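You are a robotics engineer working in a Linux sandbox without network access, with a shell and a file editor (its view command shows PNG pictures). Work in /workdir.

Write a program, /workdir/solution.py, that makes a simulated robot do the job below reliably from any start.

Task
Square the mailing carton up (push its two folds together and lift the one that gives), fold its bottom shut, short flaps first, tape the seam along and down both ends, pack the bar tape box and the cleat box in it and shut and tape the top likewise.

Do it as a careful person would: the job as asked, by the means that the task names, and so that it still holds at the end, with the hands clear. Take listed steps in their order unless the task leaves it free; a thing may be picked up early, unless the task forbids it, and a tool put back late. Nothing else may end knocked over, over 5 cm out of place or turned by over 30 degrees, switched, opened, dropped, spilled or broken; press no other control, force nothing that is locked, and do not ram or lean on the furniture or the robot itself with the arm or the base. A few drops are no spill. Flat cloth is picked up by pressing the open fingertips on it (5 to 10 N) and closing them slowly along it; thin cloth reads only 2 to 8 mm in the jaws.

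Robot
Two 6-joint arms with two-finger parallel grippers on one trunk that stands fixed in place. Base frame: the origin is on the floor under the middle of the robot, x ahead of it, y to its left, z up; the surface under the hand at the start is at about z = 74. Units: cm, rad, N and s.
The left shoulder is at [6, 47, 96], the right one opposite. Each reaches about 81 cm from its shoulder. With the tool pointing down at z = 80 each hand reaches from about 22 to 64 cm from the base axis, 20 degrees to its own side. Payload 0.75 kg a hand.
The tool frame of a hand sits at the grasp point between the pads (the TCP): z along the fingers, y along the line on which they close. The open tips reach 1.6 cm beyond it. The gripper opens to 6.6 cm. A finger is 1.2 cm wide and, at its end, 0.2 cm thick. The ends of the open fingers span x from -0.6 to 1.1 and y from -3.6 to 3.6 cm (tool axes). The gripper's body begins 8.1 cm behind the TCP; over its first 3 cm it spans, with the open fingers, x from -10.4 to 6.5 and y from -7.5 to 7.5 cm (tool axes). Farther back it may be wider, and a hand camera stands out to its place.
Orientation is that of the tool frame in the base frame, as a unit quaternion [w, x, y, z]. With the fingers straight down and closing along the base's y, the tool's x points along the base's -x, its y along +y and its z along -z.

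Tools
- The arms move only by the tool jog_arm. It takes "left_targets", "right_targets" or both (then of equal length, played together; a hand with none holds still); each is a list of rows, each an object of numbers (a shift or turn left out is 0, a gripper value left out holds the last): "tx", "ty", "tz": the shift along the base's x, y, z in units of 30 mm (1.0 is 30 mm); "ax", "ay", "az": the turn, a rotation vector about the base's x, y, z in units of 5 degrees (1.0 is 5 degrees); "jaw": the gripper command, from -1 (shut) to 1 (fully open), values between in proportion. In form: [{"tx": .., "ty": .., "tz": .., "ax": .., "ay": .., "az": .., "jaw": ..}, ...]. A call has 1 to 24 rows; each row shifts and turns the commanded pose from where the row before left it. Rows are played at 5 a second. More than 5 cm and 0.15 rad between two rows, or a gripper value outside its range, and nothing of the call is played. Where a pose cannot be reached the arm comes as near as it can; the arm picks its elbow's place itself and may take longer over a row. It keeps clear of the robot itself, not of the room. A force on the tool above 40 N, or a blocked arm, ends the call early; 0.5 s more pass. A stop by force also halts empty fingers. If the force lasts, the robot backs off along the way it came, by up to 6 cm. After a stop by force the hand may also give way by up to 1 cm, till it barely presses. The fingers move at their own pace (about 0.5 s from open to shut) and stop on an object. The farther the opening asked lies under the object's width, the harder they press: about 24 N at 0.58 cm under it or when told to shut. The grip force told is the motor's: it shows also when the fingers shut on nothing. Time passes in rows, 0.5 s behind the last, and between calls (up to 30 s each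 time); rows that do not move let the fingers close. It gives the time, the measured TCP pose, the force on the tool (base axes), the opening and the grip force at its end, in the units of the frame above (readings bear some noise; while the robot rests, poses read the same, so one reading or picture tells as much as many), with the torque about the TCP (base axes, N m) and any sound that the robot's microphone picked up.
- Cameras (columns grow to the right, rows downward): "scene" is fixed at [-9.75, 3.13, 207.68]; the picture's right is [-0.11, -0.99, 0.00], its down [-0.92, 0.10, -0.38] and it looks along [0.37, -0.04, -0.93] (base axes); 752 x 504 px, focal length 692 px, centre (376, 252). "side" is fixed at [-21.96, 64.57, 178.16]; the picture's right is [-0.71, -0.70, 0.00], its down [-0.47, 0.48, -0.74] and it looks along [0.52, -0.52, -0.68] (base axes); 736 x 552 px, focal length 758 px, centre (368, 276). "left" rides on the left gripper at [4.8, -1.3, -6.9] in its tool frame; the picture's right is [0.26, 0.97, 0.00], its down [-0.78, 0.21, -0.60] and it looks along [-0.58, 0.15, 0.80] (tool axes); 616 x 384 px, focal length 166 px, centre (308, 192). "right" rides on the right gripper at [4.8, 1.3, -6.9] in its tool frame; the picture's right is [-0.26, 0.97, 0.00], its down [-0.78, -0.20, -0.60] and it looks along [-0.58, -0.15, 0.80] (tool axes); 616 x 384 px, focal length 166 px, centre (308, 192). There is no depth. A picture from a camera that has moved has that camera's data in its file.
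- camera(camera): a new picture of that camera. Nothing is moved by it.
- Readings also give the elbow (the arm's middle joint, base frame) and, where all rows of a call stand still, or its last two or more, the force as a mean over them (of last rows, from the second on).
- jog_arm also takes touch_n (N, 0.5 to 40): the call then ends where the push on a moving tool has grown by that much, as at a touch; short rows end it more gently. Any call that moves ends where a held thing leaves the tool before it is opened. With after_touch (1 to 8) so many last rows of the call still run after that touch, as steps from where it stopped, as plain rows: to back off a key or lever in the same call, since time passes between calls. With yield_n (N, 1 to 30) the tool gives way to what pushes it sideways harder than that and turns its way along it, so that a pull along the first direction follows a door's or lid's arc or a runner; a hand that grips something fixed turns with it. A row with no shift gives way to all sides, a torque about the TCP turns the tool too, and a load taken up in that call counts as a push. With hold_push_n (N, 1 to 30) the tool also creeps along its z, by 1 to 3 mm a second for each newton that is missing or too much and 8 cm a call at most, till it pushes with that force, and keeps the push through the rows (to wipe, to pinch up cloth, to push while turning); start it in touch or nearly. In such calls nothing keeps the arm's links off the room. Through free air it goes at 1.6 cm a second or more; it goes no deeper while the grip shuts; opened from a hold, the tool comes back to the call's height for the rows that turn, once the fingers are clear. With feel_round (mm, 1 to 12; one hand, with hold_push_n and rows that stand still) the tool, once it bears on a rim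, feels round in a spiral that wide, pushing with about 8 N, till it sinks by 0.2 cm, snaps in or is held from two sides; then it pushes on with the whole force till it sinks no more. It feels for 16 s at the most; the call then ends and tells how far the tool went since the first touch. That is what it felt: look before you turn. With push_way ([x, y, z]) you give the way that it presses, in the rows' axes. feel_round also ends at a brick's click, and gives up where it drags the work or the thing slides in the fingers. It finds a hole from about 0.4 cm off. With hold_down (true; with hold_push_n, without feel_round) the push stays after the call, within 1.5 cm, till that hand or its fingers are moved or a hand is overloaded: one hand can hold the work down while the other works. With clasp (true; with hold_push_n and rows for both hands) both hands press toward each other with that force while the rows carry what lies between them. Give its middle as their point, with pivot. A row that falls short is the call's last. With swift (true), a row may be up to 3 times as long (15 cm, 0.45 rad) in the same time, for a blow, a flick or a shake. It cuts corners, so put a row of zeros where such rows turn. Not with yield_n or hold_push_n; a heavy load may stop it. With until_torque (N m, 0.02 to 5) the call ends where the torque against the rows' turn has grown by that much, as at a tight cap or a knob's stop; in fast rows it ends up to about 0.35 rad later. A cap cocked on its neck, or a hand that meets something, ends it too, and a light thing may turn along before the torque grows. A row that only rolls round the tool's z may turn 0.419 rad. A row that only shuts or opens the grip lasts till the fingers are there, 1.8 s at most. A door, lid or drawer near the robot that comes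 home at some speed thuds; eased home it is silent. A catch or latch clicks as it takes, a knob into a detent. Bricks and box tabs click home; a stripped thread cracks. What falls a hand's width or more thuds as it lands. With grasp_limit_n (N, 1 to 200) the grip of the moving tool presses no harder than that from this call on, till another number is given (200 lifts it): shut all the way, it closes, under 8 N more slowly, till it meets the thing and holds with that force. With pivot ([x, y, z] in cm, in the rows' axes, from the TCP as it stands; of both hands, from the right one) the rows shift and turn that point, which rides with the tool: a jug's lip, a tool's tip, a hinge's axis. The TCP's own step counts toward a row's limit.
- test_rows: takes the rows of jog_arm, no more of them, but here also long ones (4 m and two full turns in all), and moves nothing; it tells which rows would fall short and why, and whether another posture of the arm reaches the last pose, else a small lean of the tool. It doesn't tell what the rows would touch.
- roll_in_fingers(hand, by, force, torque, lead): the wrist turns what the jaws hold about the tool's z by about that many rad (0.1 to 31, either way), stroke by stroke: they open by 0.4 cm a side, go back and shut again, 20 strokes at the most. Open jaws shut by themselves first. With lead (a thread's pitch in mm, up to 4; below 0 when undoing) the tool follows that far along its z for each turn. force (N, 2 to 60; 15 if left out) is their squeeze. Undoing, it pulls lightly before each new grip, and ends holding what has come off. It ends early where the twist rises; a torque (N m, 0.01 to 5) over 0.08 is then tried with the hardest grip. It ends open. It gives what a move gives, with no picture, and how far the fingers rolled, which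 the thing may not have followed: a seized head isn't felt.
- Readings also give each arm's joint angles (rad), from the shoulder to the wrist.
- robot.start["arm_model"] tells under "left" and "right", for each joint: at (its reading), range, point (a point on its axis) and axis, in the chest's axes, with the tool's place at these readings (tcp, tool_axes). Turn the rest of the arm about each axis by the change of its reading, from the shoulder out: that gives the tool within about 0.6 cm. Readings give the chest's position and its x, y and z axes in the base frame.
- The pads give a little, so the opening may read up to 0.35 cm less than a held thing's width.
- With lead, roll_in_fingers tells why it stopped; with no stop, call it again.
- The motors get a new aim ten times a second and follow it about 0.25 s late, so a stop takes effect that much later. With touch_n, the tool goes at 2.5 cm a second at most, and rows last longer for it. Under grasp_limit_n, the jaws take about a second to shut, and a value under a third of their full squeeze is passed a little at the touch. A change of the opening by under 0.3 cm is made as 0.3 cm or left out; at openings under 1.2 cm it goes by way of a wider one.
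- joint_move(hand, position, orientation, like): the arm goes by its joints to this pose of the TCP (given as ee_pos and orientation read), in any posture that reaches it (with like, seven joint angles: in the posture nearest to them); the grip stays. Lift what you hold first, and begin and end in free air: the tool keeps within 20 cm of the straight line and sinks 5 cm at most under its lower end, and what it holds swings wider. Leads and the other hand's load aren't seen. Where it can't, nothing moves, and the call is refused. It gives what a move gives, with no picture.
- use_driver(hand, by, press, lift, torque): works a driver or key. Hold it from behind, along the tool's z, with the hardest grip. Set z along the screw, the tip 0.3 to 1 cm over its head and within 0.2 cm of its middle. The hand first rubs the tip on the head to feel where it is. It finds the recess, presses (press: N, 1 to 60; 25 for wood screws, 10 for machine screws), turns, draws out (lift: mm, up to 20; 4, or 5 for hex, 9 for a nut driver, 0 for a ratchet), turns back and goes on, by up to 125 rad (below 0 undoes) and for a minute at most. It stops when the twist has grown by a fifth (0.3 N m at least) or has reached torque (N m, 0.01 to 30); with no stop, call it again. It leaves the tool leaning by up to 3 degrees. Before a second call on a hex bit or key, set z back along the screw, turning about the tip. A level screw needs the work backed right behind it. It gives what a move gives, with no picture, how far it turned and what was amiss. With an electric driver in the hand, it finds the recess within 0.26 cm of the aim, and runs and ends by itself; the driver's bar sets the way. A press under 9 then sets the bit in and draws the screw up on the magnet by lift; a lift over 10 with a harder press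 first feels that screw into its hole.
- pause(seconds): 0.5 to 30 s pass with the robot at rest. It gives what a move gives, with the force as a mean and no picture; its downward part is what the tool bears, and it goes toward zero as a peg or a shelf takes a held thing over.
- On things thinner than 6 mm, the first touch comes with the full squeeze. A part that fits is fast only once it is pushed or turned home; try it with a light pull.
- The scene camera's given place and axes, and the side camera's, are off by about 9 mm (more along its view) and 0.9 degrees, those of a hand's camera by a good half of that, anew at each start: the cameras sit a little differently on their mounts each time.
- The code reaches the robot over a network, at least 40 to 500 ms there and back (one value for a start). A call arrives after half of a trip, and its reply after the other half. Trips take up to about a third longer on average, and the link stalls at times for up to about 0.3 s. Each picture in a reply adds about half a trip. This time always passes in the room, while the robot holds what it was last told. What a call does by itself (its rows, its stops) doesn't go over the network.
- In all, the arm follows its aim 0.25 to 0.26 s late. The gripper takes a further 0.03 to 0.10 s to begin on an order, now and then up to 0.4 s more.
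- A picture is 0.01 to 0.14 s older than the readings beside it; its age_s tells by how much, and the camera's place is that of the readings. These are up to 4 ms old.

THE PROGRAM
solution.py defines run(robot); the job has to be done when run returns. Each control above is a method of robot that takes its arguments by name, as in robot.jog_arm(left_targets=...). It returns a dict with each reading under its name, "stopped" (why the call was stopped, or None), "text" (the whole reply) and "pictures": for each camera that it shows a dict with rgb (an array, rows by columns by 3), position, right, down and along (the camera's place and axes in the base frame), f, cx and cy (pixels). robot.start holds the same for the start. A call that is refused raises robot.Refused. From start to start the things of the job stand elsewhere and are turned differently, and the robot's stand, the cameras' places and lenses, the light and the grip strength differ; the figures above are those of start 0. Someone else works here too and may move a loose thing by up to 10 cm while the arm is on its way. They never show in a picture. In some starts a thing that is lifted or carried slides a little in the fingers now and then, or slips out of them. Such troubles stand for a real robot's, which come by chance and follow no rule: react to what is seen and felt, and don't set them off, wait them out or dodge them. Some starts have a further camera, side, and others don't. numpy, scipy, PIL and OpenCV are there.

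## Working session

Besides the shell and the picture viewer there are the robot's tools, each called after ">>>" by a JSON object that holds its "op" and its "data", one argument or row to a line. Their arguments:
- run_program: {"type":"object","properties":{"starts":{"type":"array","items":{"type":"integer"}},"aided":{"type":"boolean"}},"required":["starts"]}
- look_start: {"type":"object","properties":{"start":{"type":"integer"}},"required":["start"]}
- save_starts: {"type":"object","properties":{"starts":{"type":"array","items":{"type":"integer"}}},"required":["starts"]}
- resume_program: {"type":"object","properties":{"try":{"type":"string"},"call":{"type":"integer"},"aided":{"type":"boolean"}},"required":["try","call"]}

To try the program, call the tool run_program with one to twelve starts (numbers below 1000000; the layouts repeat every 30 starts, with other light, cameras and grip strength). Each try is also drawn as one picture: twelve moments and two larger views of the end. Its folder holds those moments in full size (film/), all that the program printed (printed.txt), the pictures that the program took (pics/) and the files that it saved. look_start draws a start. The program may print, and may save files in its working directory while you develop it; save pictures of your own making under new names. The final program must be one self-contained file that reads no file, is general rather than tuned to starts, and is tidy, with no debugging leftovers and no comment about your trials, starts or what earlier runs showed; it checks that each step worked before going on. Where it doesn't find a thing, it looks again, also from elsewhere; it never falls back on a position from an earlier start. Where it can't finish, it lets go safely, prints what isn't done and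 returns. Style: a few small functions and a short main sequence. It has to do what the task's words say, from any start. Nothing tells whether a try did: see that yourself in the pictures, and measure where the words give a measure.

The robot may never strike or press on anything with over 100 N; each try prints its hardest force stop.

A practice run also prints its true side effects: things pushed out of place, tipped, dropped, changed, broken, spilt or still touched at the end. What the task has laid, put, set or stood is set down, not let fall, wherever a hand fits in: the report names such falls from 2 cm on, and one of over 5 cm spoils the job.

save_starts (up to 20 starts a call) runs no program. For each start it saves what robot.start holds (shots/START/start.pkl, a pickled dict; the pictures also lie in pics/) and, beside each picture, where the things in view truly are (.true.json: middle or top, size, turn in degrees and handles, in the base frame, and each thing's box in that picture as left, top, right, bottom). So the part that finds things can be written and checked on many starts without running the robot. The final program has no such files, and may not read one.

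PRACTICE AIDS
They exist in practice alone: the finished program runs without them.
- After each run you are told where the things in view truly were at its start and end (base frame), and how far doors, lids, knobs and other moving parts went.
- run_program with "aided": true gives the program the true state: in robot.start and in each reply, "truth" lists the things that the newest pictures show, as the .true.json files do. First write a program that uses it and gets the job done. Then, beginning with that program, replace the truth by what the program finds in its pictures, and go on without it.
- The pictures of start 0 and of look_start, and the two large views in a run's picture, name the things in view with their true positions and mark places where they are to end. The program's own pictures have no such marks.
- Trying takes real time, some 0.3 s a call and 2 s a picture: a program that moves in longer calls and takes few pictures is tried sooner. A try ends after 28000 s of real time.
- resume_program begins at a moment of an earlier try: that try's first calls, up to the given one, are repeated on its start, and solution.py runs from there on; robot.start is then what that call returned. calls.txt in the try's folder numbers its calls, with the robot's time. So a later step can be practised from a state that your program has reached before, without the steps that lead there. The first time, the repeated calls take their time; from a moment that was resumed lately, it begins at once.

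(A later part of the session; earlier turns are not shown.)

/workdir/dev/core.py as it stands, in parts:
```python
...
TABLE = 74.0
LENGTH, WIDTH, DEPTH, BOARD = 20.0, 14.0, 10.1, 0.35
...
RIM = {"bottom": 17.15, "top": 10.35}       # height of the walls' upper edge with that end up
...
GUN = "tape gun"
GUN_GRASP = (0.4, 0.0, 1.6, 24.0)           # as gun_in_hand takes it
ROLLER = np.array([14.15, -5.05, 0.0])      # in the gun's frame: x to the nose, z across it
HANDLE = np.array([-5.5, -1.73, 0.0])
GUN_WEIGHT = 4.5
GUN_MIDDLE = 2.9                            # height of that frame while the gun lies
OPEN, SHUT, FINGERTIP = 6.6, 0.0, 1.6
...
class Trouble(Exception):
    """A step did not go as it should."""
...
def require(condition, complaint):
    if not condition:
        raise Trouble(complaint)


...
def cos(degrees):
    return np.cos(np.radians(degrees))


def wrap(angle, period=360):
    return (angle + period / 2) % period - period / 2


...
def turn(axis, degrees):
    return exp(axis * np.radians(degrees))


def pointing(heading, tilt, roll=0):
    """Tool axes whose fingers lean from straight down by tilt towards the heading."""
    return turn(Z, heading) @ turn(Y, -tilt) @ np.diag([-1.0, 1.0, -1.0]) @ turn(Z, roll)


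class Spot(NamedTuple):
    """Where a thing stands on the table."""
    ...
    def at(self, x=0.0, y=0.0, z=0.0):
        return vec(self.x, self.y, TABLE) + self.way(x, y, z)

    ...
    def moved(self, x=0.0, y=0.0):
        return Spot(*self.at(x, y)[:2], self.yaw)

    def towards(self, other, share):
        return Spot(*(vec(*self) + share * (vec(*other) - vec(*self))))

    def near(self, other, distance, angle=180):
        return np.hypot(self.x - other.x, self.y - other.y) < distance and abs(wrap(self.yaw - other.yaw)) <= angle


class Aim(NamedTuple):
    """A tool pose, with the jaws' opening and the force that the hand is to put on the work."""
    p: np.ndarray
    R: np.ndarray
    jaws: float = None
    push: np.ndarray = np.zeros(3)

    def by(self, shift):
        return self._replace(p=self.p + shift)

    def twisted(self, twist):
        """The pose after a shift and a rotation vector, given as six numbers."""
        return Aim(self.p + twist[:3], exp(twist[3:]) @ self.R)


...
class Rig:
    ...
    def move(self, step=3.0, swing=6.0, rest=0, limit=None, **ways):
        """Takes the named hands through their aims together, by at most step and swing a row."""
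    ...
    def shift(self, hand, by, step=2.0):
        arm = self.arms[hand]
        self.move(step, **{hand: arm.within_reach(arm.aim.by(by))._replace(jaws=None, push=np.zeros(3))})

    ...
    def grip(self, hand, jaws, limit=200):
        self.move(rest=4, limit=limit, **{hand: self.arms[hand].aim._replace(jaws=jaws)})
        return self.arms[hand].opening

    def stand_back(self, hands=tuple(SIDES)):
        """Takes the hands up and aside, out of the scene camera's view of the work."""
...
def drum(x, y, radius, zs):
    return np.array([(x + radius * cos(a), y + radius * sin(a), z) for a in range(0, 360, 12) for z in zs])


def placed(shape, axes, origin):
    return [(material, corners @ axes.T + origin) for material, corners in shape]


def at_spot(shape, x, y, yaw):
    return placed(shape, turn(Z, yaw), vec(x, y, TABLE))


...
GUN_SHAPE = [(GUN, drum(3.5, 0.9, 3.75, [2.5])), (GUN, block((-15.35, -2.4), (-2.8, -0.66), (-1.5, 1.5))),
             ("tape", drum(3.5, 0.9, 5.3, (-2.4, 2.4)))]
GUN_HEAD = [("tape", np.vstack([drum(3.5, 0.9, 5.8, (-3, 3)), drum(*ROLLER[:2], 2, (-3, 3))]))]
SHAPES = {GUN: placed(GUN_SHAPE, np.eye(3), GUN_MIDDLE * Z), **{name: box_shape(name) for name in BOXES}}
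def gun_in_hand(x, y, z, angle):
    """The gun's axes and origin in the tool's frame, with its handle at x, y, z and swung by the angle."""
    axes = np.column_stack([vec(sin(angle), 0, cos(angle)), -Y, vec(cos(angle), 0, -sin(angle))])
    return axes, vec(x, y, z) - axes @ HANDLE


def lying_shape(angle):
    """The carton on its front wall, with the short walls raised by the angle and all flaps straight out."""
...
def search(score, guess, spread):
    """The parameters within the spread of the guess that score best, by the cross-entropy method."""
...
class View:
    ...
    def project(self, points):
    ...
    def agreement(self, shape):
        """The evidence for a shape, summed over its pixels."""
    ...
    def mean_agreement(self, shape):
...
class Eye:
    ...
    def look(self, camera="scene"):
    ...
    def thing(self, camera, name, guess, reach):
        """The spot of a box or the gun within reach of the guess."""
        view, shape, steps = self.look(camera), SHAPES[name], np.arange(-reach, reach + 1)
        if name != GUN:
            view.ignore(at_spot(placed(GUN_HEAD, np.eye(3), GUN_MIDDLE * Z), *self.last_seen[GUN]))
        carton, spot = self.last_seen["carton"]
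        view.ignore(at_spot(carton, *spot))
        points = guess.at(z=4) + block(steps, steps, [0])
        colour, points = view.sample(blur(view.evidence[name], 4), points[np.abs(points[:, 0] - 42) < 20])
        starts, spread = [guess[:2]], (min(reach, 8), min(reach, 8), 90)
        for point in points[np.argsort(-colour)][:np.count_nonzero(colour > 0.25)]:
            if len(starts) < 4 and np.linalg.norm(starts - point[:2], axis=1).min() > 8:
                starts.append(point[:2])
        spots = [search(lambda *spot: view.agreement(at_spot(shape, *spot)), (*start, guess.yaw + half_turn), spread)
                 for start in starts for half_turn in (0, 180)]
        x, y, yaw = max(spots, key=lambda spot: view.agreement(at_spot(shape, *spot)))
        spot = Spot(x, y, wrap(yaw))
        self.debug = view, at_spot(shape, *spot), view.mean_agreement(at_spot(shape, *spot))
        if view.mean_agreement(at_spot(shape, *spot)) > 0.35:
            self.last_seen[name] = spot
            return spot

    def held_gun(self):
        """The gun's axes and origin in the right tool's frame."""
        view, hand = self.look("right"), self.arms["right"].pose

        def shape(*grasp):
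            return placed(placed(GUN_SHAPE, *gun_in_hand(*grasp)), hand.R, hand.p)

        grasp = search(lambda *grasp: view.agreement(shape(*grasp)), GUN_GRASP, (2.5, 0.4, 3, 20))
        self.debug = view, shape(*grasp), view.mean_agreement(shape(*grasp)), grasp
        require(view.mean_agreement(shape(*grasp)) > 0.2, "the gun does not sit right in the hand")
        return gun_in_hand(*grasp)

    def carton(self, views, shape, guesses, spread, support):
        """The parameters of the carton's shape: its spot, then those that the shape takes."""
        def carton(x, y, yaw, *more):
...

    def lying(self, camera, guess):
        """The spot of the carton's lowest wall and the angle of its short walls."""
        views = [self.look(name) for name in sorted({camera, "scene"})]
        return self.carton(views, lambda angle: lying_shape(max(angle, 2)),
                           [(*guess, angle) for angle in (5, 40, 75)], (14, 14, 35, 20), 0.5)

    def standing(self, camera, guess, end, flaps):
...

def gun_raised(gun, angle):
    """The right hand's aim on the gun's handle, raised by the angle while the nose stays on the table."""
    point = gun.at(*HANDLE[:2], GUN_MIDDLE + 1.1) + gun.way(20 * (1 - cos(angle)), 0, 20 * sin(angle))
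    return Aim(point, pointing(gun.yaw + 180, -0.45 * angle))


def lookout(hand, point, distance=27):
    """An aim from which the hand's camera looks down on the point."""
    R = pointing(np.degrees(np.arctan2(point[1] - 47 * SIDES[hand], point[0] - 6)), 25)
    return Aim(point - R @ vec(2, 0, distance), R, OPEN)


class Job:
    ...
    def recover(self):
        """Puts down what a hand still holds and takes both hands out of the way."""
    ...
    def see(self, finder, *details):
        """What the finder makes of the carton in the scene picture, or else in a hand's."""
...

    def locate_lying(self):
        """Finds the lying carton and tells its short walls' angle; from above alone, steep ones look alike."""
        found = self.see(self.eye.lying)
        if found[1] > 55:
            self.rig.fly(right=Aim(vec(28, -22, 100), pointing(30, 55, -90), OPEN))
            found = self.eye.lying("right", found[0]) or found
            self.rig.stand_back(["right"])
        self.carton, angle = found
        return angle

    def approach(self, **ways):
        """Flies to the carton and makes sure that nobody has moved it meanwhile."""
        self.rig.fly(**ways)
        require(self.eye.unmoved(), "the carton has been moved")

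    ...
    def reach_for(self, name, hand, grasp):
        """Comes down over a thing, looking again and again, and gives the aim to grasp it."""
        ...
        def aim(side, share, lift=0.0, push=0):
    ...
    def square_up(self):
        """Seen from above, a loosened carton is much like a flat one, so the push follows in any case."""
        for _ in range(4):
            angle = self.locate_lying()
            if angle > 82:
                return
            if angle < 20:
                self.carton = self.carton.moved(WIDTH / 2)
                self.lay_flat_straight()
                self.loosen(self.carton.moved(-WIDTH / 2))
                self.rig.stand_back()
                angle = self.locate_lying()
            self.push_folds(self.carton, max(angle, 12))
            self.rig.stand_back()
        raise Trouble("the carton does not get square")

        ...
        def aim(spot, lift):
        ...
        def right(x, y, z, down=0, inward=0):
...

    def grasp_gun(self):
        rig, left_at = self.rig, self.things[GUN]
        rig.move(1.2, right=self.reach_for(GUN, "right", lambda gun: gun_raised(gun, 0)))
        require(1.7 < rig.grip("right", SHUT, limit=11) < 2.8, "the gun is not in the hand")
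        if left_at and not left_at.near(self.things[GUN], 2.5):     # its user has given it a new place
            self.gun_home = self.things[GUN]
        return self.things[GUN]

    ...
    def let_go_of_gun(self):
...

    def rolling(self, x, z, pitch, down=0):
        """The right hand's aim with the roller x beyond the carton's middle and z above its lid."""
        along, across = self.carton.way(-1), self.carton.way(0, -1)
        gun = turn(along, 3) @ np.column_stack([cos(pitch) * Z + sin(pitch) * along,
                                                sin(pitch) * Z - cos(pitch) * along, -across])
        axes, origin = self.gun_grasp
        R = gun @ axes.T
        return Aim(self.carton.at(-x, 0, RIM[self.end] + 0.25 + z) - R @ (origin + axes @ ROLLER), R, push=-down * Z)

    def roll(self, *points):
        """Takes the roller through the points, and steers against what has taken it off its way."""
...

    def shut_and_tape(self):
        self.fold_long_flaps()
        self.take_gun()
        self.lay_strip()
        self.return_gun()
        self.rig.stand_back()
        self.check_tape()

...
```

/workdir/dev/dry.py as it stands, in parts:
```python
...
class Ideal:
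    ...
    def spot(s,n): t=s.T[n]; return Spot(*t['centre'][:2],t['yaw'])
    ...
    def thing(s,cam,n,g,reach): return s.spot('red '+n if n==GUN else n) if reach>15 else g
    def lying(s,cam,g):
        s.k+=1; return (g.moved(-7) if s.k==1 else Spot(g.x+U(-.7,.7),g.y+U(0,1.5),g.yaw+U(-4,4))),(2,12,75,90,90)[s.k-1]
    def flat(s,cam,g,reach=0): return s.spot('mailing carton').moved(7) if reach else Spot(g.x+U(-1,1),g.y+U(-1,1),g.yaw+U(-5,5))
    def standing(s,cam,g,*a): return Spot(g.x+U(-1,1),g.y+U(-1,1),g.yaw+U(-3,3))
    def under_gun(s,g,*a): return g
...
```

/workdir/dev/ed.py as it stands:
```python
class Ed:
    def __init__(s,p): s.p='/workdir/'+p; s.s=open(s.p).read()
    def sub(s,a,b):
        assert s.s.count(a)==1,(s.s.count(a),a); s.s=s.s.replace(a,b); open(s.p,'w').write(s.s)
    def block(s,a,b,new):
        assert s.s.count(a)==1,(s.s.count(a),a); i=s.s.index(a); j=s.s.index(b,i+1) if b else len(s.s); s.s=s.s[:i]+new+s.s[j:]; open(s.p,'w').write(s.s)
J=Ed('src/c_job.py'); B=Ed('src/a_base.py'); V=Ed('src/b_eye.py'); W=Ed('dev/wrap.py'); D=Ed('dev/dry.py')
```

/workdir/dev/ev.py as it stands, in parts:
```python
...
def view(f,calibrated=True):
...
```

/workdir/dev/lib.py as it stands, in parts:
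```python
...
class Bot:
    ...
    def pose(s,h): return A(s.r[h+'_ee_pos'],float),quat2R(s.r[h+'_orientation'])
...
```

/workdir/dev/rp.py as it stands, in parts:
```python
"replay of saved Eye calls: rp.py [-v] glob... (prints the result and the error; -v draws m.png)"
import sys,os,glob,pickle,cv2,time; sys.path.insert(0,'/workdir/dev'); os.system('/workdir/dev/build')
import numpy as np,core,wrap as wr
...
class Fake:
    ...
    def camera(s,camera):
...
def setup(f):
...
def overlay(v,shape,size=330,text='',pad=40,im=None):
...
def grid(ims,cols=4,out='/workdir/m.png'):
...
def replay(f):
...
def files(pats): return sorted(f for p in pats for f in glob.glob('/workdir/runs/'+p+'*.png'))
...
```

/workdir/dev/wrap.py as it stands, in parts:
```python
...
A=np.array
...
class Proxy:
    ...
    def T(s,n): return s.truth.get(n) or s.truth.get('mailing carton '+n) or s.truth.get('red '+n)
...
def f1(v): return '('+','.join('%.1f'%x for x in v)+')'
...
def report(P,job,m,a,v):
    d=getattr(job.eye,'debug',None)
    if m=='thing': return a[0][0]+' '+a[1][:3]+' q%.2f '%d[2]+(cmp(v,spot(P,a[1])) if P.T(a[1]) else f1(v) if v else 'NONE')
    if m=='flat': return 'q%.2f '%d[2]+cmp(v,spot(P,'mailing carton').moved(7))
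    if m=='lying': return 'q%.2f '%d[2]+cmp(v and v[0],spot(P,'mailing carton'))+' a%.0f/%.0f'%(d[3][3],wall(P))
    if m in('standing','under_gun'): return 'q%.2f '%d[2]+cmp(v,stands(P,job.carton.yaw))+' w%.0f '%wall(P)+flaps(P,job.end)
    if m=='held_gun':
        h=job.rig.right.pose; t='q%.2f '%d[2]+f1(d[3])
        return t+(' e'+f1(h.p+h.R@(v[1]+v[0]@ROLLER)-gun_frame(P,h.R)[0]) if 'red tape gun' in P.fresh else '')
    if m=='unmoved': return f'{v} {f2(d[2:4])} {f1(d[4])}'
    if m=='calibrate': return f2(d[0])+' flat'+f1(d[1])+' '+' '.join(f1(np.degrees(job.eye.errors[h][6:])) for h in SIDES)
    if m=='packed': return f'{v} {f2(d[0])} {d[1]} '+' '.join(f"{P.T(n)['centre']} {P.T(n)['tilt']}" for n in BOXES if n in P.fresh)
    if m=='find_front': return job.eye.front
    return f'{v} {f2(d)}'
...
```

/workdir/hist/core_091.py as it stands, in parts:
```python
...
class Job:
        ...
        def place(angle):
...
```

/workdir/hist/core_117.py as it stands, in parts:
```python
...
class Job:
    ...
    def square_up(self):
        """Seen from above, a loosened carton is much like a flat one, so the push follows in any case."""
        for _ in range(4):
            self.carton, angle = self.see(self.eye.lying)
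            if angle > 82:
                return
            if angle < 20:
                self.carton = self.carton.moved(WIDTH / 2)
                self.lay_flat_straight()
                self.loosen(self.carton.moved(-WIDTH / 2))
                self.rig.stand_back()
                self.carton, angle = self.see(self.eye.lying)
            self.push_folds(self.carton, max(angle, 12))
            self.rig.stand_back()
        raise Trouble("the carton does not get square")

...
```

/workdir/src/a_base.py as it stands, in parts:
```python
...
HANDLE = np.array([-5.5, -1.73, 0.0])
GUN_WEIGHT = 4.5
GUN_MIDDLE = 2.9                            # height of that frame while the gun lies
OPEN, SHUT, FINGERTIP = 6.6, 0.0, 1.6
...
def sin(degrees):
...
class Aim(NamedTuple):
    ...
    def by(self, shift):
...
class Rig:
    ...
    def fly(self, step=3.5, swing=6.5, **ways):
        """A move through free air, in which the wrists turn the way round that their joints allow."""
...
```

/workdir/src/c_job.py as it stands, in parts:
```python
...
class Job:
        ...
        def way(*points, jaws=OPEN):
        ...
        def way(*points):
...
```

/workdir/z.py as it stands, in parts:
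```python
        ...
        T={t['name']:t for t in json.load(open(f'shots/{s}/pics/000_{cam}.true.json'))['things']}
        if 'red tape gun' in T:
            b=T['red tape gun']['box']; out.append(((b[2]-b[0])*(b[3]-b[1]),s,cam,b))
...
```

View /workdir/m.png

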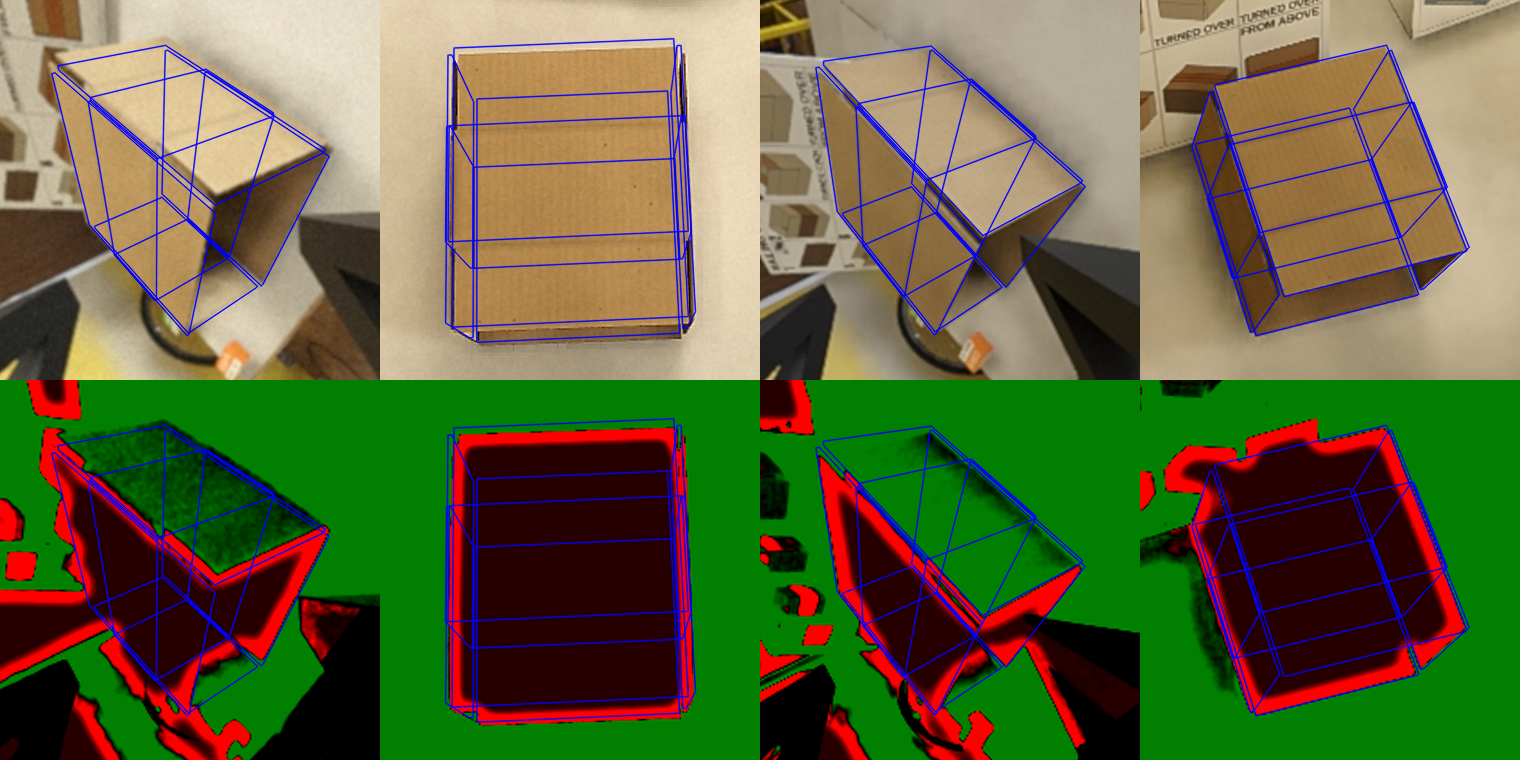

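View /workdir/m2.png

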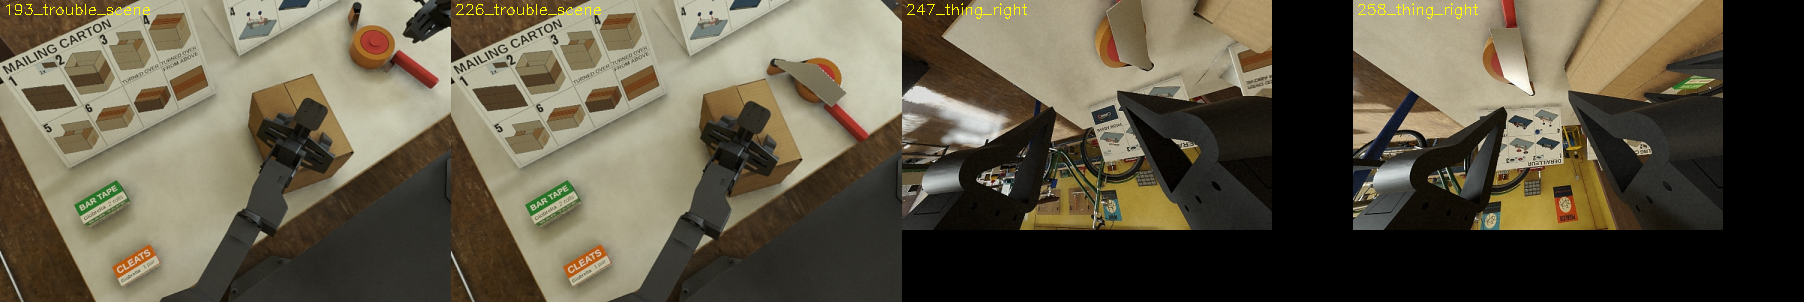

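```bash
cd /workdir && PYTHONPATH=dev python3 - <<'E'
from ed import *
J.block('    def locate_lying(self):','    def approach(self','')
J.sub('''            angle = self.locate_lying()
            if angle > 82:''','''            self.carton, angle = self.see(self.eye.lying)
            if angle > 68:      # from above, the last 15 degrees hardly show''')
J.sub('''                angle = self.locate_lying()
''','''                self.carton, angle = self.see(self.eye.lying)
''')
J.sub('''        self.locate_lying()
        rig, lying = self.rig, self.carton
''','''        rig, (lowest, angle) = self.rig, self.see(self.eye.lying)
        lying = lowest.moved(WIDTH * cos(angle))
''')
V.block('    def lying(self','    def standing(','''    def lying(self, camera, guess):
        """The spot of the carton's lowest wall and the angle of its short walls."""
        return self.carton([self.look(camera)], lambda angle: lying_shape(max(angle, 2)),
                           [(*guess, angle) for angle in (5, 40, 75)], (14, 14, 35, 20), 0.5)

''')
E
sed -i 's/(2,12,75,90,90)\[s.k-1\]/(2,12,60,90,90,90)[s.k-1]/' dev/dry.py
grep -n "#19[0-5]\|#22[0-6]" runs/119_start12/moves.txt | cut -c1-150; cat > /tmp/a.py <<'E'
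import sys; sys.path.insert(0,'/workdir/dev')
from rp import *
ims=[]
for f in files(['119_start12/245_','119_start12/247_','119_start12/258_','119_start12/251_']):
    e,P,job,m,d=setup(f); view=e.look(d['name']); g=P.T('red tape gun'); print(g)
    s=wr.spot(P,'red tape gun'); F=np.diag([1.,-1,-1])
    shape=at_spot(placed(GUN_SHAPE,F,2.7*Z),*s)
    # top view of the plane z=5.5 in the gun's frame
    k=16; xs,ys=np.meshgrid(np.arange(-18,18,1/k),np.arange(9,-9,-1/k)); pts=np.dstack([xs,ys,0*xs+5.4]).reshape(-1,3)@turn(Z,s.yaw).T+s.at()
    px=view.project(pts).reshape(*xs.shape,2).astype(np.float32); im=cv2.remap(view.rgb.astype(np.uint8),px[...,0],px[...,1],cv2.INTER_CUBIC)
    for x in range(-16,18,2): cv2.line(im,((x+18)*k,0),((x+18)*k,6 if x else 300),(0,0,255),1); cv2.putText(im,str(x),((x+18)*k-6,18),0,.35,(0,0,255))
    for y in range(-8,9,2): cv2.line(im,(0,(9-y)*k),(6 if y else 600,(9-y)*k),(0,0,255),1); cv2.putText(im,str(y),(8,(9-y)*k+3),0,.35,(0,0,255))
    ims.append(im)
grid(ims,2)
E
python3 /tmp/a.py
```

```text
127:#190 grasp_gun:1140 R [ 43.1 -55.8  78. ] d[0.1 0.1 0. ] F[2. 1. 3.] T[ 0.04  0.08 -0.08] w6.59
128:#191 grasp_gun:1141 R [ 42.9 -55.9  77.8] d[-0.1 -0.  -0.2] F[-1.  2.  1.] T[ 0.03 -0.19 -0.05] w2.18
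129:#192 take_gun:1153 R [ 45.8 -55.4  87.3] d[0. 0. 0.] F[-0. -0.  0.] T[ 0.01  0.02 -0.04] w0.0
130:#195 recover:777 L [ 37.8 -17.   93.6] d[ 0.  -0.1  0.3] F[ 2. -3.  2.] T[0.03 0.05 0.  ] w6.59
146:#220 grasp_gun:1140 R [ 42.9 -57.2  78.1] d[-0.2  0.   0.1] F[ 2. -0.  2.] T[-0.01  0.05 -0.02] w6.59
147:#221 grasp_gun:1141 R [ 42.8 -57.1  77.8] d[-0.2  0.2 -0.2] F[ 1. -1.  3.] T[ 0.    0.15 -0.03] w2.18
148:#222 take_gun:1153 R [ 48.9 -55.7  93.9] d[ 0.1  0.1 -0.2] F[ 9. -3. -5.] T[-0.16  0.43  0.02] w2.18
149:#223 take_gun:1154 R [ 48.8 -55.8  93.9] d[ 0.1  0.1 -0.2] F[ 7. -2. -6.] T[-0.06  0.33  0.1 ] w2.18
150:#224 take_gun:1155 R [ 48.9 -55.9 101.5] d[ 0.2 -0.  -0.6] F[-1. -0. -9.] T[-0.12  0.15  0.  ] w2.18
151:#225 lay_strip:1228 R [ 49.1 -52.6 105.6] d[0. 0. 0.] F[-1.  0. -2.] T[-0.09 -0.07 -0.02] w0.0
{'name': 'red tape gun', 'centre': [39.5, -43.6, 76.7], 'size': [30.7, 12.5, 5.8], 'yaw': 5.0, 'tilt': 175, 'foot_top_z': [72.5, 80.9], 'handles': [[30.1, -42.7, 76.1]]}
{'name': 'red tape gun', 'centre': [39.5, -43.5, 76.7], 'size': [30.7, 12.5, 5.8], 'yaw': 5.0, 'tilt': 175, 'foot_top_z': [72.5, 81.0], 'handles': [[30.0, -42.5, 76.1]]}
{'name': 'red tape gun', 'centre': [39.4, -43.4, 76.7], 'size': [30.7, 12.5, 5.8], 'yaw': 3.0, 'tilt': 176, 'foot_top_z': [72.7, 80.8], 'handles': [[30.0, -42.3, 76.1]]}
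{'name': 'red tape gun', 'centre': [39.3, -43.0, 76.7], 'size': [30.7, 12.5, 5.8], 'yaw': 2.0, 'tilt': 175, 'foot_top_z': [72.6, 80.9], 'handles': [[29.9, -41.5, 76.1]]}
```

View /workdir/m.png

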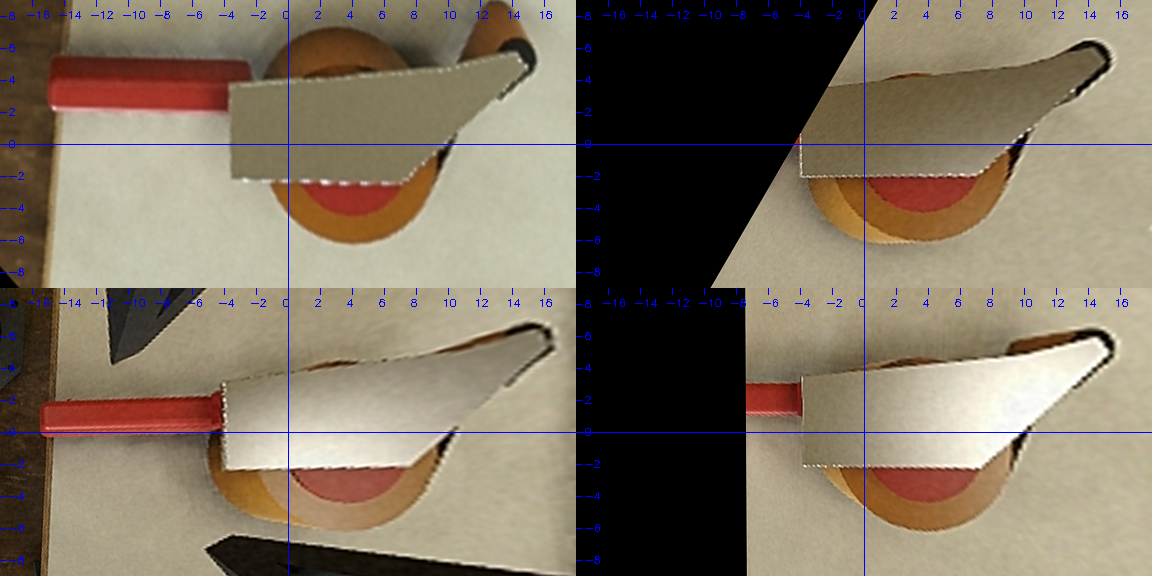

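```bash
cd /workdir && PYTHONPATH=dev python3 - <<'E'
from ed import *
B.sub('''class Aim(NamedTuple):''','''class Overturned(Spot):
    """The spot of a gun that lies on its wrong side."""


class Aim(NamedTuple):''')
V.sub('''GUN_HEAD = [''','''OVERTURNED_GUN = [(GUN, np.minimum(drum(3.5, -0.9, 3.75, [5.3]), (9, -2.1, 9))),
                  (GUN, block((-15.35, -3.8), (0.66, 2.8), (0.6, 3.6))),
                  ("tape", np.minimum(drum(3.5, -0.9, 5.3, (0.3, 5.1)), (9, -2.1, 9)))]
GUN_HEAD = [''')
V.block('        spots = [search(lambda *spot: view.agreement(at_spot(shape','    def held_gun','''        spots = [kind(*search(lambda *spot: view.agreement(at_spot(shape, *spot)), (*start, guess.yaw + yaw), spread))
                 for kind, shape in shapes.items() for start in starts for yaw in (0, 180)]
        spot = max(spots, key=lambda spot: view.agreement(at_spot(shapes[type(spot)], *spot)))
        self.debug = view, at_spot(shapes[type(spot)], *spot), view.mean_agreement(at_spot(shapes[type(spot)], *spot)), type(spot)
        if view.mean_agreement(at_spot(shapes[type(spot)], *spot)) > 0.35:
            self.last_seen[name] = spot._replace(yaw=wrap(spot.yaw))
            return self.last_seen[name]

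''')
V.sub('''        view, shape, steps = self.look(camera), SHAPES[name], np.arange(-reach, reach + 1)
        if name != GUN:
''','''        view, shapes, steps = self.look(camera), {Spot: SHAPES[name]}, np.arange(-reach, reach + 1)
        if name == GUN:
            shapes[Overturned] = OVERTURNED_GUN
        else:
''')
W.sub("""if P.T(a[1]) else f1(v) if v else 'NONE')""","""if P.T(a[1]) else f1(v) if v else 'NONE')+' OVER'*isinstance(v,Overturned)""")
E
python3 dev/rp.py '119_start12/2[4-8]*thing' '119_start12/1[89]*thing' '119_start12/0[23]*thing_[sr]' '119_start14/2[56]*thing_r'
```

```text
119/029_thing_scene s tap q0.80 (48.0,-52.9,13.4) e(0.5,0.2,0.4) 6.7s
119/031_thing_right r tap q0.59 (47.6,-53.0,13.8) e(0.1,0.1,0.8) 6.8s
119/032_thing_scene s bar q0.71 (51.8,12.1,-90.4) e(-0.2,0.1,-0.4) 5.8s
119/033_thing_scene s cle q0.77 (36.0,12.8,-3.7) e(-0.0,-0.2,0.3) 3.6s
119/187_thing_right r tap q0.94 (47.9,-52.8,14.3) e(0.4,0.3,1.3) 5.8s
119/189_thing_right r tap q0.94 (47.9,-52.8,14.3) e(0.4,0.3,1.3) 3.6s
119/245_thing_scene s tap q0.40 (40.0,-43.5,5.6) e(0.5,0.1,0.6) OVER 9.0s
119/247_thing_right r tap q0.65 (39.7,-43.4,10.0) e(0.2,0.1,5.0) OVER 4.5s
119/249_thing_right r tap q0.43 (40.0,-43.6,4.0) e(0.6,-0.2,0.0) OVER 6.2s
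119/251_thing_right r tap q0.66 (39.6,-43.4,4.4) e(0.2,0.0,1.4) OVER 7.3s
119/254_thing_scene s tap q0.42 (39.8,-43.2,3.1) e(0.4,0.0,0.1) OVER 9.0s
119/256_thing_right r tap q0.66 (39.5,-43.0,7.4) e(0.2,0.1,5.4) OVER 4.6s
119/258_thing_right r tap q0.41 (39.9,-43.0,1.8) e(0.6,0.0,-0.2) OVER 6.6s
119/277_thing_scene s tap q0.43 (39.5,-42.2,-2.4) e(0.4,0.2,0.6) OVER 7.0s
119/279_thing_right r tap q0.64 (39.2,-42.3,2.6) e(0.1,-0.2,5.6) OVER 4.5s
119/281_thing_right r tap q0.46 (39.7,-42.0,-3.6) e(0.6,0.1,0.4) OVER 6.7s
```

```bash
cd /workdir && cat > /tmp/a.py <<'E'
import sys; sys.path.insert(0,'/workdir/dev')
from rp import *
ims=[]
for f in files(['119_start12/245_','119_start12/247_','119_start12/258_','119_start12/251_']):
    e,m,v,t=replay(f); view,shape=e.debug[:2]
    ev=(np.dstack([np.clip(view.evidence[GUN],0,1),np.clip(view.evidence['tape'],0,1),np.clip(-view.evidence[GUN],0,1)*.5])*255).astype(np.uint8)
    ims+=[overlay(view,shape,300,pad=15),overlay(view,shape,300,im=ev,pad=15)]
grid(ims[0::2]+ims[1::2],4)
E
python3 /tmp/a.py
```

```text
(no output)
```

View /workdir/m.png

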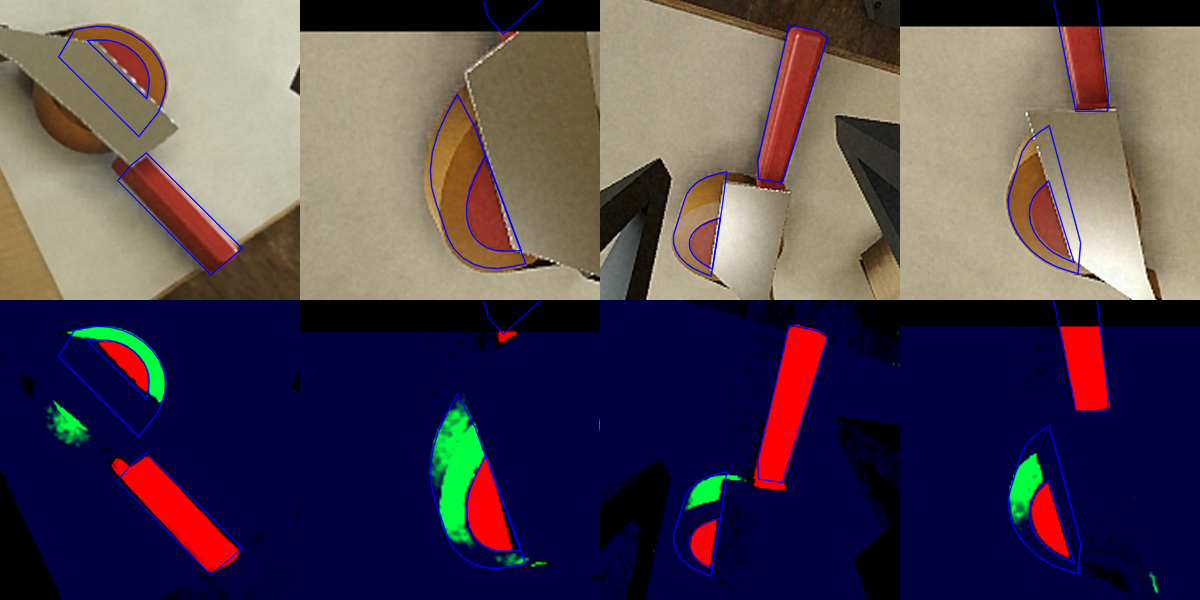

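```bash
cd /workdir && PYTHONPATH=dev python3 - <<'E'
from ed import *
V.sub("drum(3.5, -0.9, 5.3, (0.3, 5.1))","drum(3.5, -0.9, 5.3, [4.9])")
J.block('def gun_raised(gun, angle):','def lookout','''def right_hand(point, heading, tilt):
    """An aim of the right hand, turned a little where its wrist would be at the end of its roll."""
    slack = wrap(heading - 180 - np.degrees(np.arctan2(point[1] + 47, point[0] - 6)))
    return Aim(point, pointing(heading + np.copysign(max(0, 9 - abs(slack)), slack), tilt))


def gun_raised(gun, angle, along=HANDLE[0]):
    """The right hand's aim on the gun's handle, raised by the angle while the nose stays on the table."""
    rise = (14.5 - along) * gun.way(1 - cos(angle), 0, sin(angle))
    if isinstance(gun, Overturned):
        return right_hand(gun.at(along, -HANDLE[1], 2.5) + rise, gun.yaw, 0.45 * angle)
    return right_hand(gun.at(along, HANDLE[1], GUN_MIDDLE + 1.1) + rise, gun.yaw + 180, -0.45 * angle)


''')
E
cat > /tmp/x1.py <<'E'
def G(t):
    P.tag='w'; P.camera(camera='scene'); P.camera(camera='side') if 'side' in P.start.get('pictures',{}) and 0 else 0
    g=P.T('red tape gun'); d=A(g['centre'])-g['handles'][0]; print(t,P.n,g['centre'],g['yaw'],g['tilt'],'elev %.0f'%np.degrees(np.arcsin(-d[2]/np.linalg.norm(d))),'grip at %.1f'%((rig.right.pose.p-g['centre'])@d/np.linalg.norm(d)),rig.right.pose.p,rig.right.opening)
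job.things[GUN]=None; job.recover(); G('lies')
END=-11.5
rig.move(1.2,right=job.reach_for(GUN,'right',lambda gun: gun_raised(gun,0,END))); gun=job.things[GUN]; home=job.gun_home
print(rig.grip('right',SHUT,limit=11)); G('gripped')
rig.right.load=GUN_WEIGHT
rig.move(1.5,4,right=[gun_raised(gun,a,END) for a in (15,30,45)]); G('raised')
top=gun_raised(gun,45,END)
rig.move(1.5,4,right=right_hand(top.p+12*Z,gun.yaw,0)); G('hangs')
rig.grip('right',SHUT)
high=gun_raised(home,60,END)
rig.fly(2,4.5,right=high.by(5*Z)._replace(R=pointing(home.yaw+180,0))); G('turned')
rig.move(1.5,4,right=high.by(5*Z)._replace(R=pointing(home.yaw+180,-45))); G('leaned')
rig.move(1.5,4,right=high._replace(R=pointing(home.yaw+180,-45))); G('touch')
rig.right.load=0
for a in (50,35,18,0):
    rig.move(1.5,4,limit=11,right=gun_raised(home,a,END)); G(a)
job.let_go_of_gun(); G('end')
E
dev/prep from=119_start12:tape1 call=226 to=tape1 "x=exec(open('/tmp/x1.py').read(),{**globals(),**locals()})"
```

```text
resume 119_start12 call 165
```

>>> {"op": "resume_program", "data": {
  "try": "119_start12",
  "call": 226,
  "aided": true
}}

```text
start 12: the program ran to its end; ended at 653 s after 44 calls; force stops 0; side effects: none; picture: runs/120_start12/film.png
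truly, at the start (base frame, cm): mailing carton middle [44.6, -13.0, 74.2], turned -119.0 degrees; bar tape box middle [52.0, 12.0, 76.5], turned -90.0 degrees; mailing carton inside top [40.7, -10.8, 81.3], turned -119.0 degrees; cleat box middle [36.0, 13.0, 75.5], turned -4.0 degrees; mailing carton back bottom flap middle [30.3, -21.0, 75.1], turned to 0.0 degrees (shut 90.0, open 0.0); mailing carton front bottom flap middle [37.1, -8.8, 74.2], turned to 0.0 degrees (shut 90.0, open 0.0); mailing carton left bottom flap middle [38.9, -6.3, 74.8], turned to 0.0 degrees (shut 90.0, open 0.0); mailing carton back wall middle [37.8, -25.2, 75.1], turned to 178.0 degrees (shut 90.0, open 0.0); mailing carton left wall middle [46.1, -10.4, 74.8], turned to 2.0 degrees (shut 90.0, open 0.0); mailing carton back top flap middle [45.3, -29.4, 75.1], turned to 0.0 degrees (shut 90.0, open 0.0); mailing carton front top flap middle [52.2, -17.2, 74.2], turned to 0.0 degrees (shut 90.0, open 0.0); mailing carton left top flap middle [53.3, -14.4, 74.8], turned to 0.0 degrees (shut 90.0, open 0.0); carton leaflet middle [73.9, 9.7, 87.3], turned -93.0 degrees
truly, at the end (base frame, cm): mailing carton middle [37.0, -23.5, 86.1], turned -15.0 degrees; bar tape box middle [52.1, 27.8, 76.5], turned -90.0 degrees; mailing carton inside top [38.9, -16.6, 90.6], turned -15.0 degrees; cleat box middle [35.7, 28.1, 75.5], turned -91.0 degrees; red tape gun middle [48.5, -53.3, 76.9], turned 13.0 degrees; mailing carton front top flap middle [37.1, -23.4, 77.5], turned to 1.1 degrees (shut 90.0, open 0.0); mailing carton front bottom flap middle [37.8, -20.7, 93.3], turned to 53.5 degrees (shut 90.0, open 0.0); mailing carton right bottom flap middle [45.5, -18.2, 90.7], turned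 to 91.2 degrees (shut 90.0, open 0.0); mailing carton left bottom flap middle [32.6, -15.0, 90.7], turned to 91.7 degrees (shut 90.0, open 0.0); mailing carton left wall middle [29.2, -14.0, 86.1], turned to 88.5 degrees (shut 90.0, open 0.0); derailleur leaflet middle [78.9, -43.0, 87.3], turned -90.0 degrees
truly, parts that move: mailing carton back bottom flap turns from 90 (shut) to 0 (open) degrees: 0 at the start, -1.7 to 90.6 on the way, 53.3 at the end; mailing carton front bottom flap turns from 90 (shut) to 0 (open) degrees: 0 at the start, -1.8 to 90.8 on the way, 53.5 at the end; mailing carton left bottom flap turns from 90 (shut) to 0 (open) degrees: 0 at the start, 0 to 156.9 on the way, 91.7 at the end; mailing carton back wall turns from 90 (shut) to 0 (open) degrees: 178 at the start, 45 to 178 on the way, 91.5 at the end; mailing carton left wall turns from 90 (shut) to 0 (open) degrees: 2 at the start, 2 to 135 on the way, 88.5 at the end; mailing carton back top flap turns from 90 (shut) to 0 (open) degrees: 0 at the start, -2.2 to 0.5 on the way, 0.3 at the end; mailing carton front top flap turns from 90 (shut) to 0 (open) degrees: 0 at the start, 0 to 5 on the way, 1.1 at the end; mailing carton left top flap turns from 90 (shut) to 0 (open) degrees: 0 at the start, 0 to 0 on the way, 0 at the end
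```

```bash
cd /workdir && cut -c1-160 runs/120*/log.txt; python3 dev/mm.py m.png 0.42 5 runs/120*/*_w_scene.png
```

```text
lies 235 [39.8, -44.2, 76.7] 7.0 174 elev -4 grip at -8.3 [ 30.04 -40.15 103.54] 3.31
   237 thing s tap q0.74 (40.3,-44.0,7.4) e(0.6,0.1,0.4) OVER
   239 thing r tap q0.67 (40.2,-43.9,6.1) e(0.6,0.1,0.1) OVER
   241 thing r tap q0.68 (39.8,-43.9,5.4) e(0.2,-0.0,-0.6) OVER
   243 thing r tap q0.80 (39.7,-43.7,4.4) e(0.2,-0.0,-0.6) OVER
2.22
gripped 246 [39.4, -43.6, 76.7] 5.0 176 elev -4 grip at -11.7 [ 27.73 -42.88  76.27] 2.22
raised 248 [45.5, -43.5, 85.6] 5.0 139 elev 41 grip at -13.3 [ 35.77 -42.39  94.59] 2.18
hangs 250 [34.7, -44.1, 92.7] -179.0 84 elev 78 grip at -13.9 [ 35.91 -42.24 106.47] 2.18
turned 254 [50.4, -52.9, 91.1] -7.0 84 elev 80 grip at -13.8 [ 49.69 -54.12 104.91] 2.18
leaned 256 [56.3, -51.0, 94.0] 14.0 57 elev 55 grip at -13.6 [ 49.5  -54.28 105.41] 2.18
touch 258 [56.3, -51.3, 89.4] 13.0 57 elev 55 grip at -13.7 [ 49.37 -54.51 100.77] 2.18
50 260 [53.4, -52.2, 87.0] 11.0 50 elev 49 grip at -13.8 [ 45.61 -55.4   97.98] 2.22
35 262 [51.1, -52.8, 84.6] 10.0 35 elev 34 grip at -13.5 [ 41.16 -56.27  93.24] 2.22
18 264 [49.5, -53.2, 81.0] 11.0 17 elev 17 grip at -13.3 [ 37.87 -57.16  86.45] 2.22
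0 266 [48.6, -53.3, 77.0] 12.0 2 elev -2 grip at -12.8 [ 36.46 -57.58  78.44] 2.18
   269 thing r tap q0.98 (49.4,-52.9,13.0) e(0.9,0.4,-0.0)
end 270 [48.5, -53.3, 76.9] 13.0 0 elev -0 grip at -12.5 [ 36.62 -57.37  89.21] 6.59
end 270 real 132
```

View /workdir/m.png

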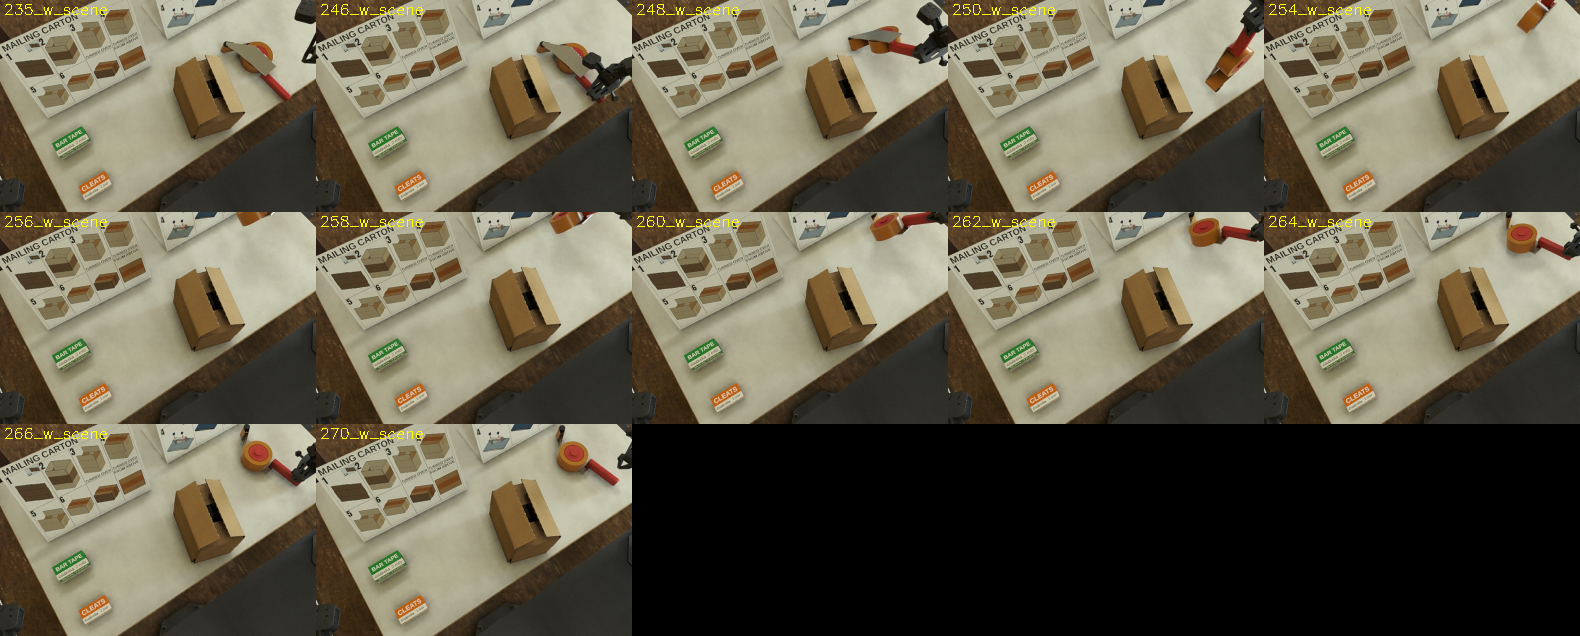

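```bash
cd /workdir && PYTHONPATH=dev python3 - <<'E'
from ed import *
B.sub("HANDLE = np.array([-5.5, -1.73, 0.0])","HANDLE = np.array([-5.5, -1.73, 0.0])\nHANDLE_END = -10.5")
J.block('def gun_raised(gun, angle, along','def lookout','''def on_handle(gun, angle, along=HANDLE[0], facing=-1):
    """The right hand's aim on the gun's handle, raised by the angle while the nose stays on the table."""
    across, z = (-HANDLE[1], 2.5) if isinstance(gun, Overturned) else (HANDLE[1], GUN_MIDDLE + 1.1)
    point = gun.at(along, across, z) + (14.5 - along) * gun.way(1 - cos(angle), 0, sin(angle))
    return right_hand(point, gun.yaw + 90 - 90 * facing, 0.45 * angle * facing)


''')
J.block('    def grasp_gun(self):','    def rolling(','''    def grasp_gun(self, grasp):
        rig, left_at = self.rig, self.things[GUN]
        rig.move(1.2, right=self.reach_for(GUN, "right", grasp))
        require(1.7 < rig.grip("right", SHUT, limit=11) < 2.8, "the gun is not in the hand")
        gun, self.things[GUN] = self.things[GUN], None
        if left_at and not left_at.near(gun, 2.5):     # its user has given it a new place
            self.gun_home = Spot(*gun)
        return gun

    def take_gun(self):
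        """Lifts the gun by its handle, so that it hangs nose down with the handle's end against the hand."""
        rig, gun = self.rig, self.grasp_gun(lambda gun: on_handle(gun, 0))
        rig.right.load, self.held, self.gun_grasp = GUN_WEIGHT, ("right", self.return_gun), gun_in_hand(*GUN_GRASP)
        raised = on_handle(gun, 45).by(2 * Z)
        seated = right_hand(raised.p, gun.yaw + 180, -30)
        rig.move(1.5, 4, rest=2, right=[on_handle(gun, angle) for angle in (15, 30, 45)] + [raised, seated])
        rig.grip("right", SHUT)
        rig.shift("right", 8 * Z)

    def return_gun(self):
        rig = self.rig
        with suppress(Slipped):
            rig.shift("right", max(0, TABLE + RIM[self.end] + 22 - rig.right.aim.p[2]) * Z)
            rig.fly(2, 4.5, right=on_handle(self.gun_home, 45).by(6 * Z))
            rig.move(1.5, 4, right=on_handle(self.gun_home, 35))
            self.lower_gun(HANDLE[0], 18)
        self.let_go_of_gun()

    def lower_gun(self, along, *angles):
        """With its nose on the table, lets the gun swing down in a light grip to lie as it did."""
        self.rig.right.load, self.held = 0.0, None
        self.rig.move(1.5, 4, rest=2, limit=11, right=[on_handle(self.gun_home, angle, along) for angle in (*angles, -0.8)])

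    def let_go_of_gun(self):
        self.rig.right.load, self.held = 0.0, None
        self.rig.grip("right", OPEN)
        self.rig.shift("right", 11 * Z)
        self.things[GUN] = self.eye.thing("right", GUN, self.gun_home, 12)

    def turn_gun_over(self, gun):
        """Hangs the gun up by its handle's end, where it can swing through the fingers, and turns it round."""
        rig, home = self.rig, self.gun_home
        raised, over = [on_handle(gun, angle, HANDLE_END, 1) for angle in (15, 30, 45)], on_handle(home, 60, HANDLE_END)
        rig.right.load = GUN_WEIGHT
        rig.move(1.5, 4, right=raised + [right_hand(raised[-1].p + 12 * Z, gun.yaw, 0)])
        rig.grip("right", SHUT)
        rig.fly(2, 4.5, right=right_hand(over.p + 6 * Z, home.yaw + 180, 0))
        rig.move(1.5, 4, right=[right_hand(over.p + z * Z, home.yaw + 180, -45) for z in (6, 0)])
        self.lower_gun(HANDLE_END, 50, 35, 18)

    def drag_gun(self, gun):
        gun = gun._replace(yaw=self.gun_home.yaw + wrap(gun.yaw - self.gun_home.yaw))
        self.rig.grip("right", SHUT)
        self.rig.move(1.2, 4, right=[on_handle(gun.towards(self.gun_home, min(k / 4, 1)), 4 * (k < 5), facing=1) for k in range(6)])

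    def straighten_gun(self):
        """Brings a gun that has slipped back to its place."""
        for _ in range(4):
            gun = self.things[GUN]
            if type(gun) is Spot and gun.near(self.gun_home, 3, 15):
                return self.rig.stand_back(["right"])
            gun = self.grasp_gun(lambda gun: on_handle(gun, 0, HANDLE[0] if type(gun) is Spot else HANDLE_END, 1))
            with suppress(Slipped):
                (self.drag_gun if type(gun) is Spot else self.turn_gun_over)(gun)
            self.let_go_of_gun()
        raise Trouble("the gun is not back in its place")

''')
J.sub('''    def shut_and_tape(self):
''','''    def shut_and_tape(self):
        self.straighten_gun()
''')
E
grep -n gun_raised src/*.py dev/*.py | head; cat > /tmp/x1.py <<'E'
job.things[GUN]=None; job.flaps='shut'; job.recover()
E
dev/prep from=119_start12:tape1 call=226 tries=4 "x=exec(open('/tmp/x1.py').read(),{**globals(),**locals()})"; python3 dev/dry.py 1 8 14 20 2>&1 | tail -15 | cut -c1-170
```

```text
dev/core.py:752:def gun_raised(gun, angle, along=HANDLE[0]):
dev/core.py:1145:        rig.move(1.2, right=self.reach_for(GUN, "right", lambda gun: gun_raised(gun, 0)))
dev/core.py:1156:        raised = gun_raised(gun, 45).by(2 * Z)
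dev/core.py:1158:        rig.move(1.5, 4, rest=2, right=[gun_raised(gun, angle) for angle in (15, 30, 45)] + [raised, seated])
dev/core.py:1166:        rig.fly(2, 4.5, right=gun_raised(home, 45).by(6 * Z))
dev/core.py:1167:        rig.move(1.5, 4, right=gun_raised(home, 35))
dev/core.py:1170:            rig.move(1.5, 4, rest=2, limit=11, right=[gun_raised(home, 18), gun_raised(home, 0).by(-0.3 * Z)])
dev/core.py:1184:            self.rig.move(1.2, 4, right=[gun_raised(gun.towards(self.gun_home, share), 4) for share in (0, 0.5, 1)]
dev/core.py:1185:                          + [gun_raised(self.gun_home, 0)])
resume 119_start12 call 165
1 done 265 2946 | 8 done 268 2914 | 14 done 273 3043 | 20 done 273 3029 | 
('lay_strip:1262', 'left') [1] [38.99 -6.53 79.46] [ 0.98  0.8   1.46  0.84  0.16 -0.93] 0.0 0.0
```

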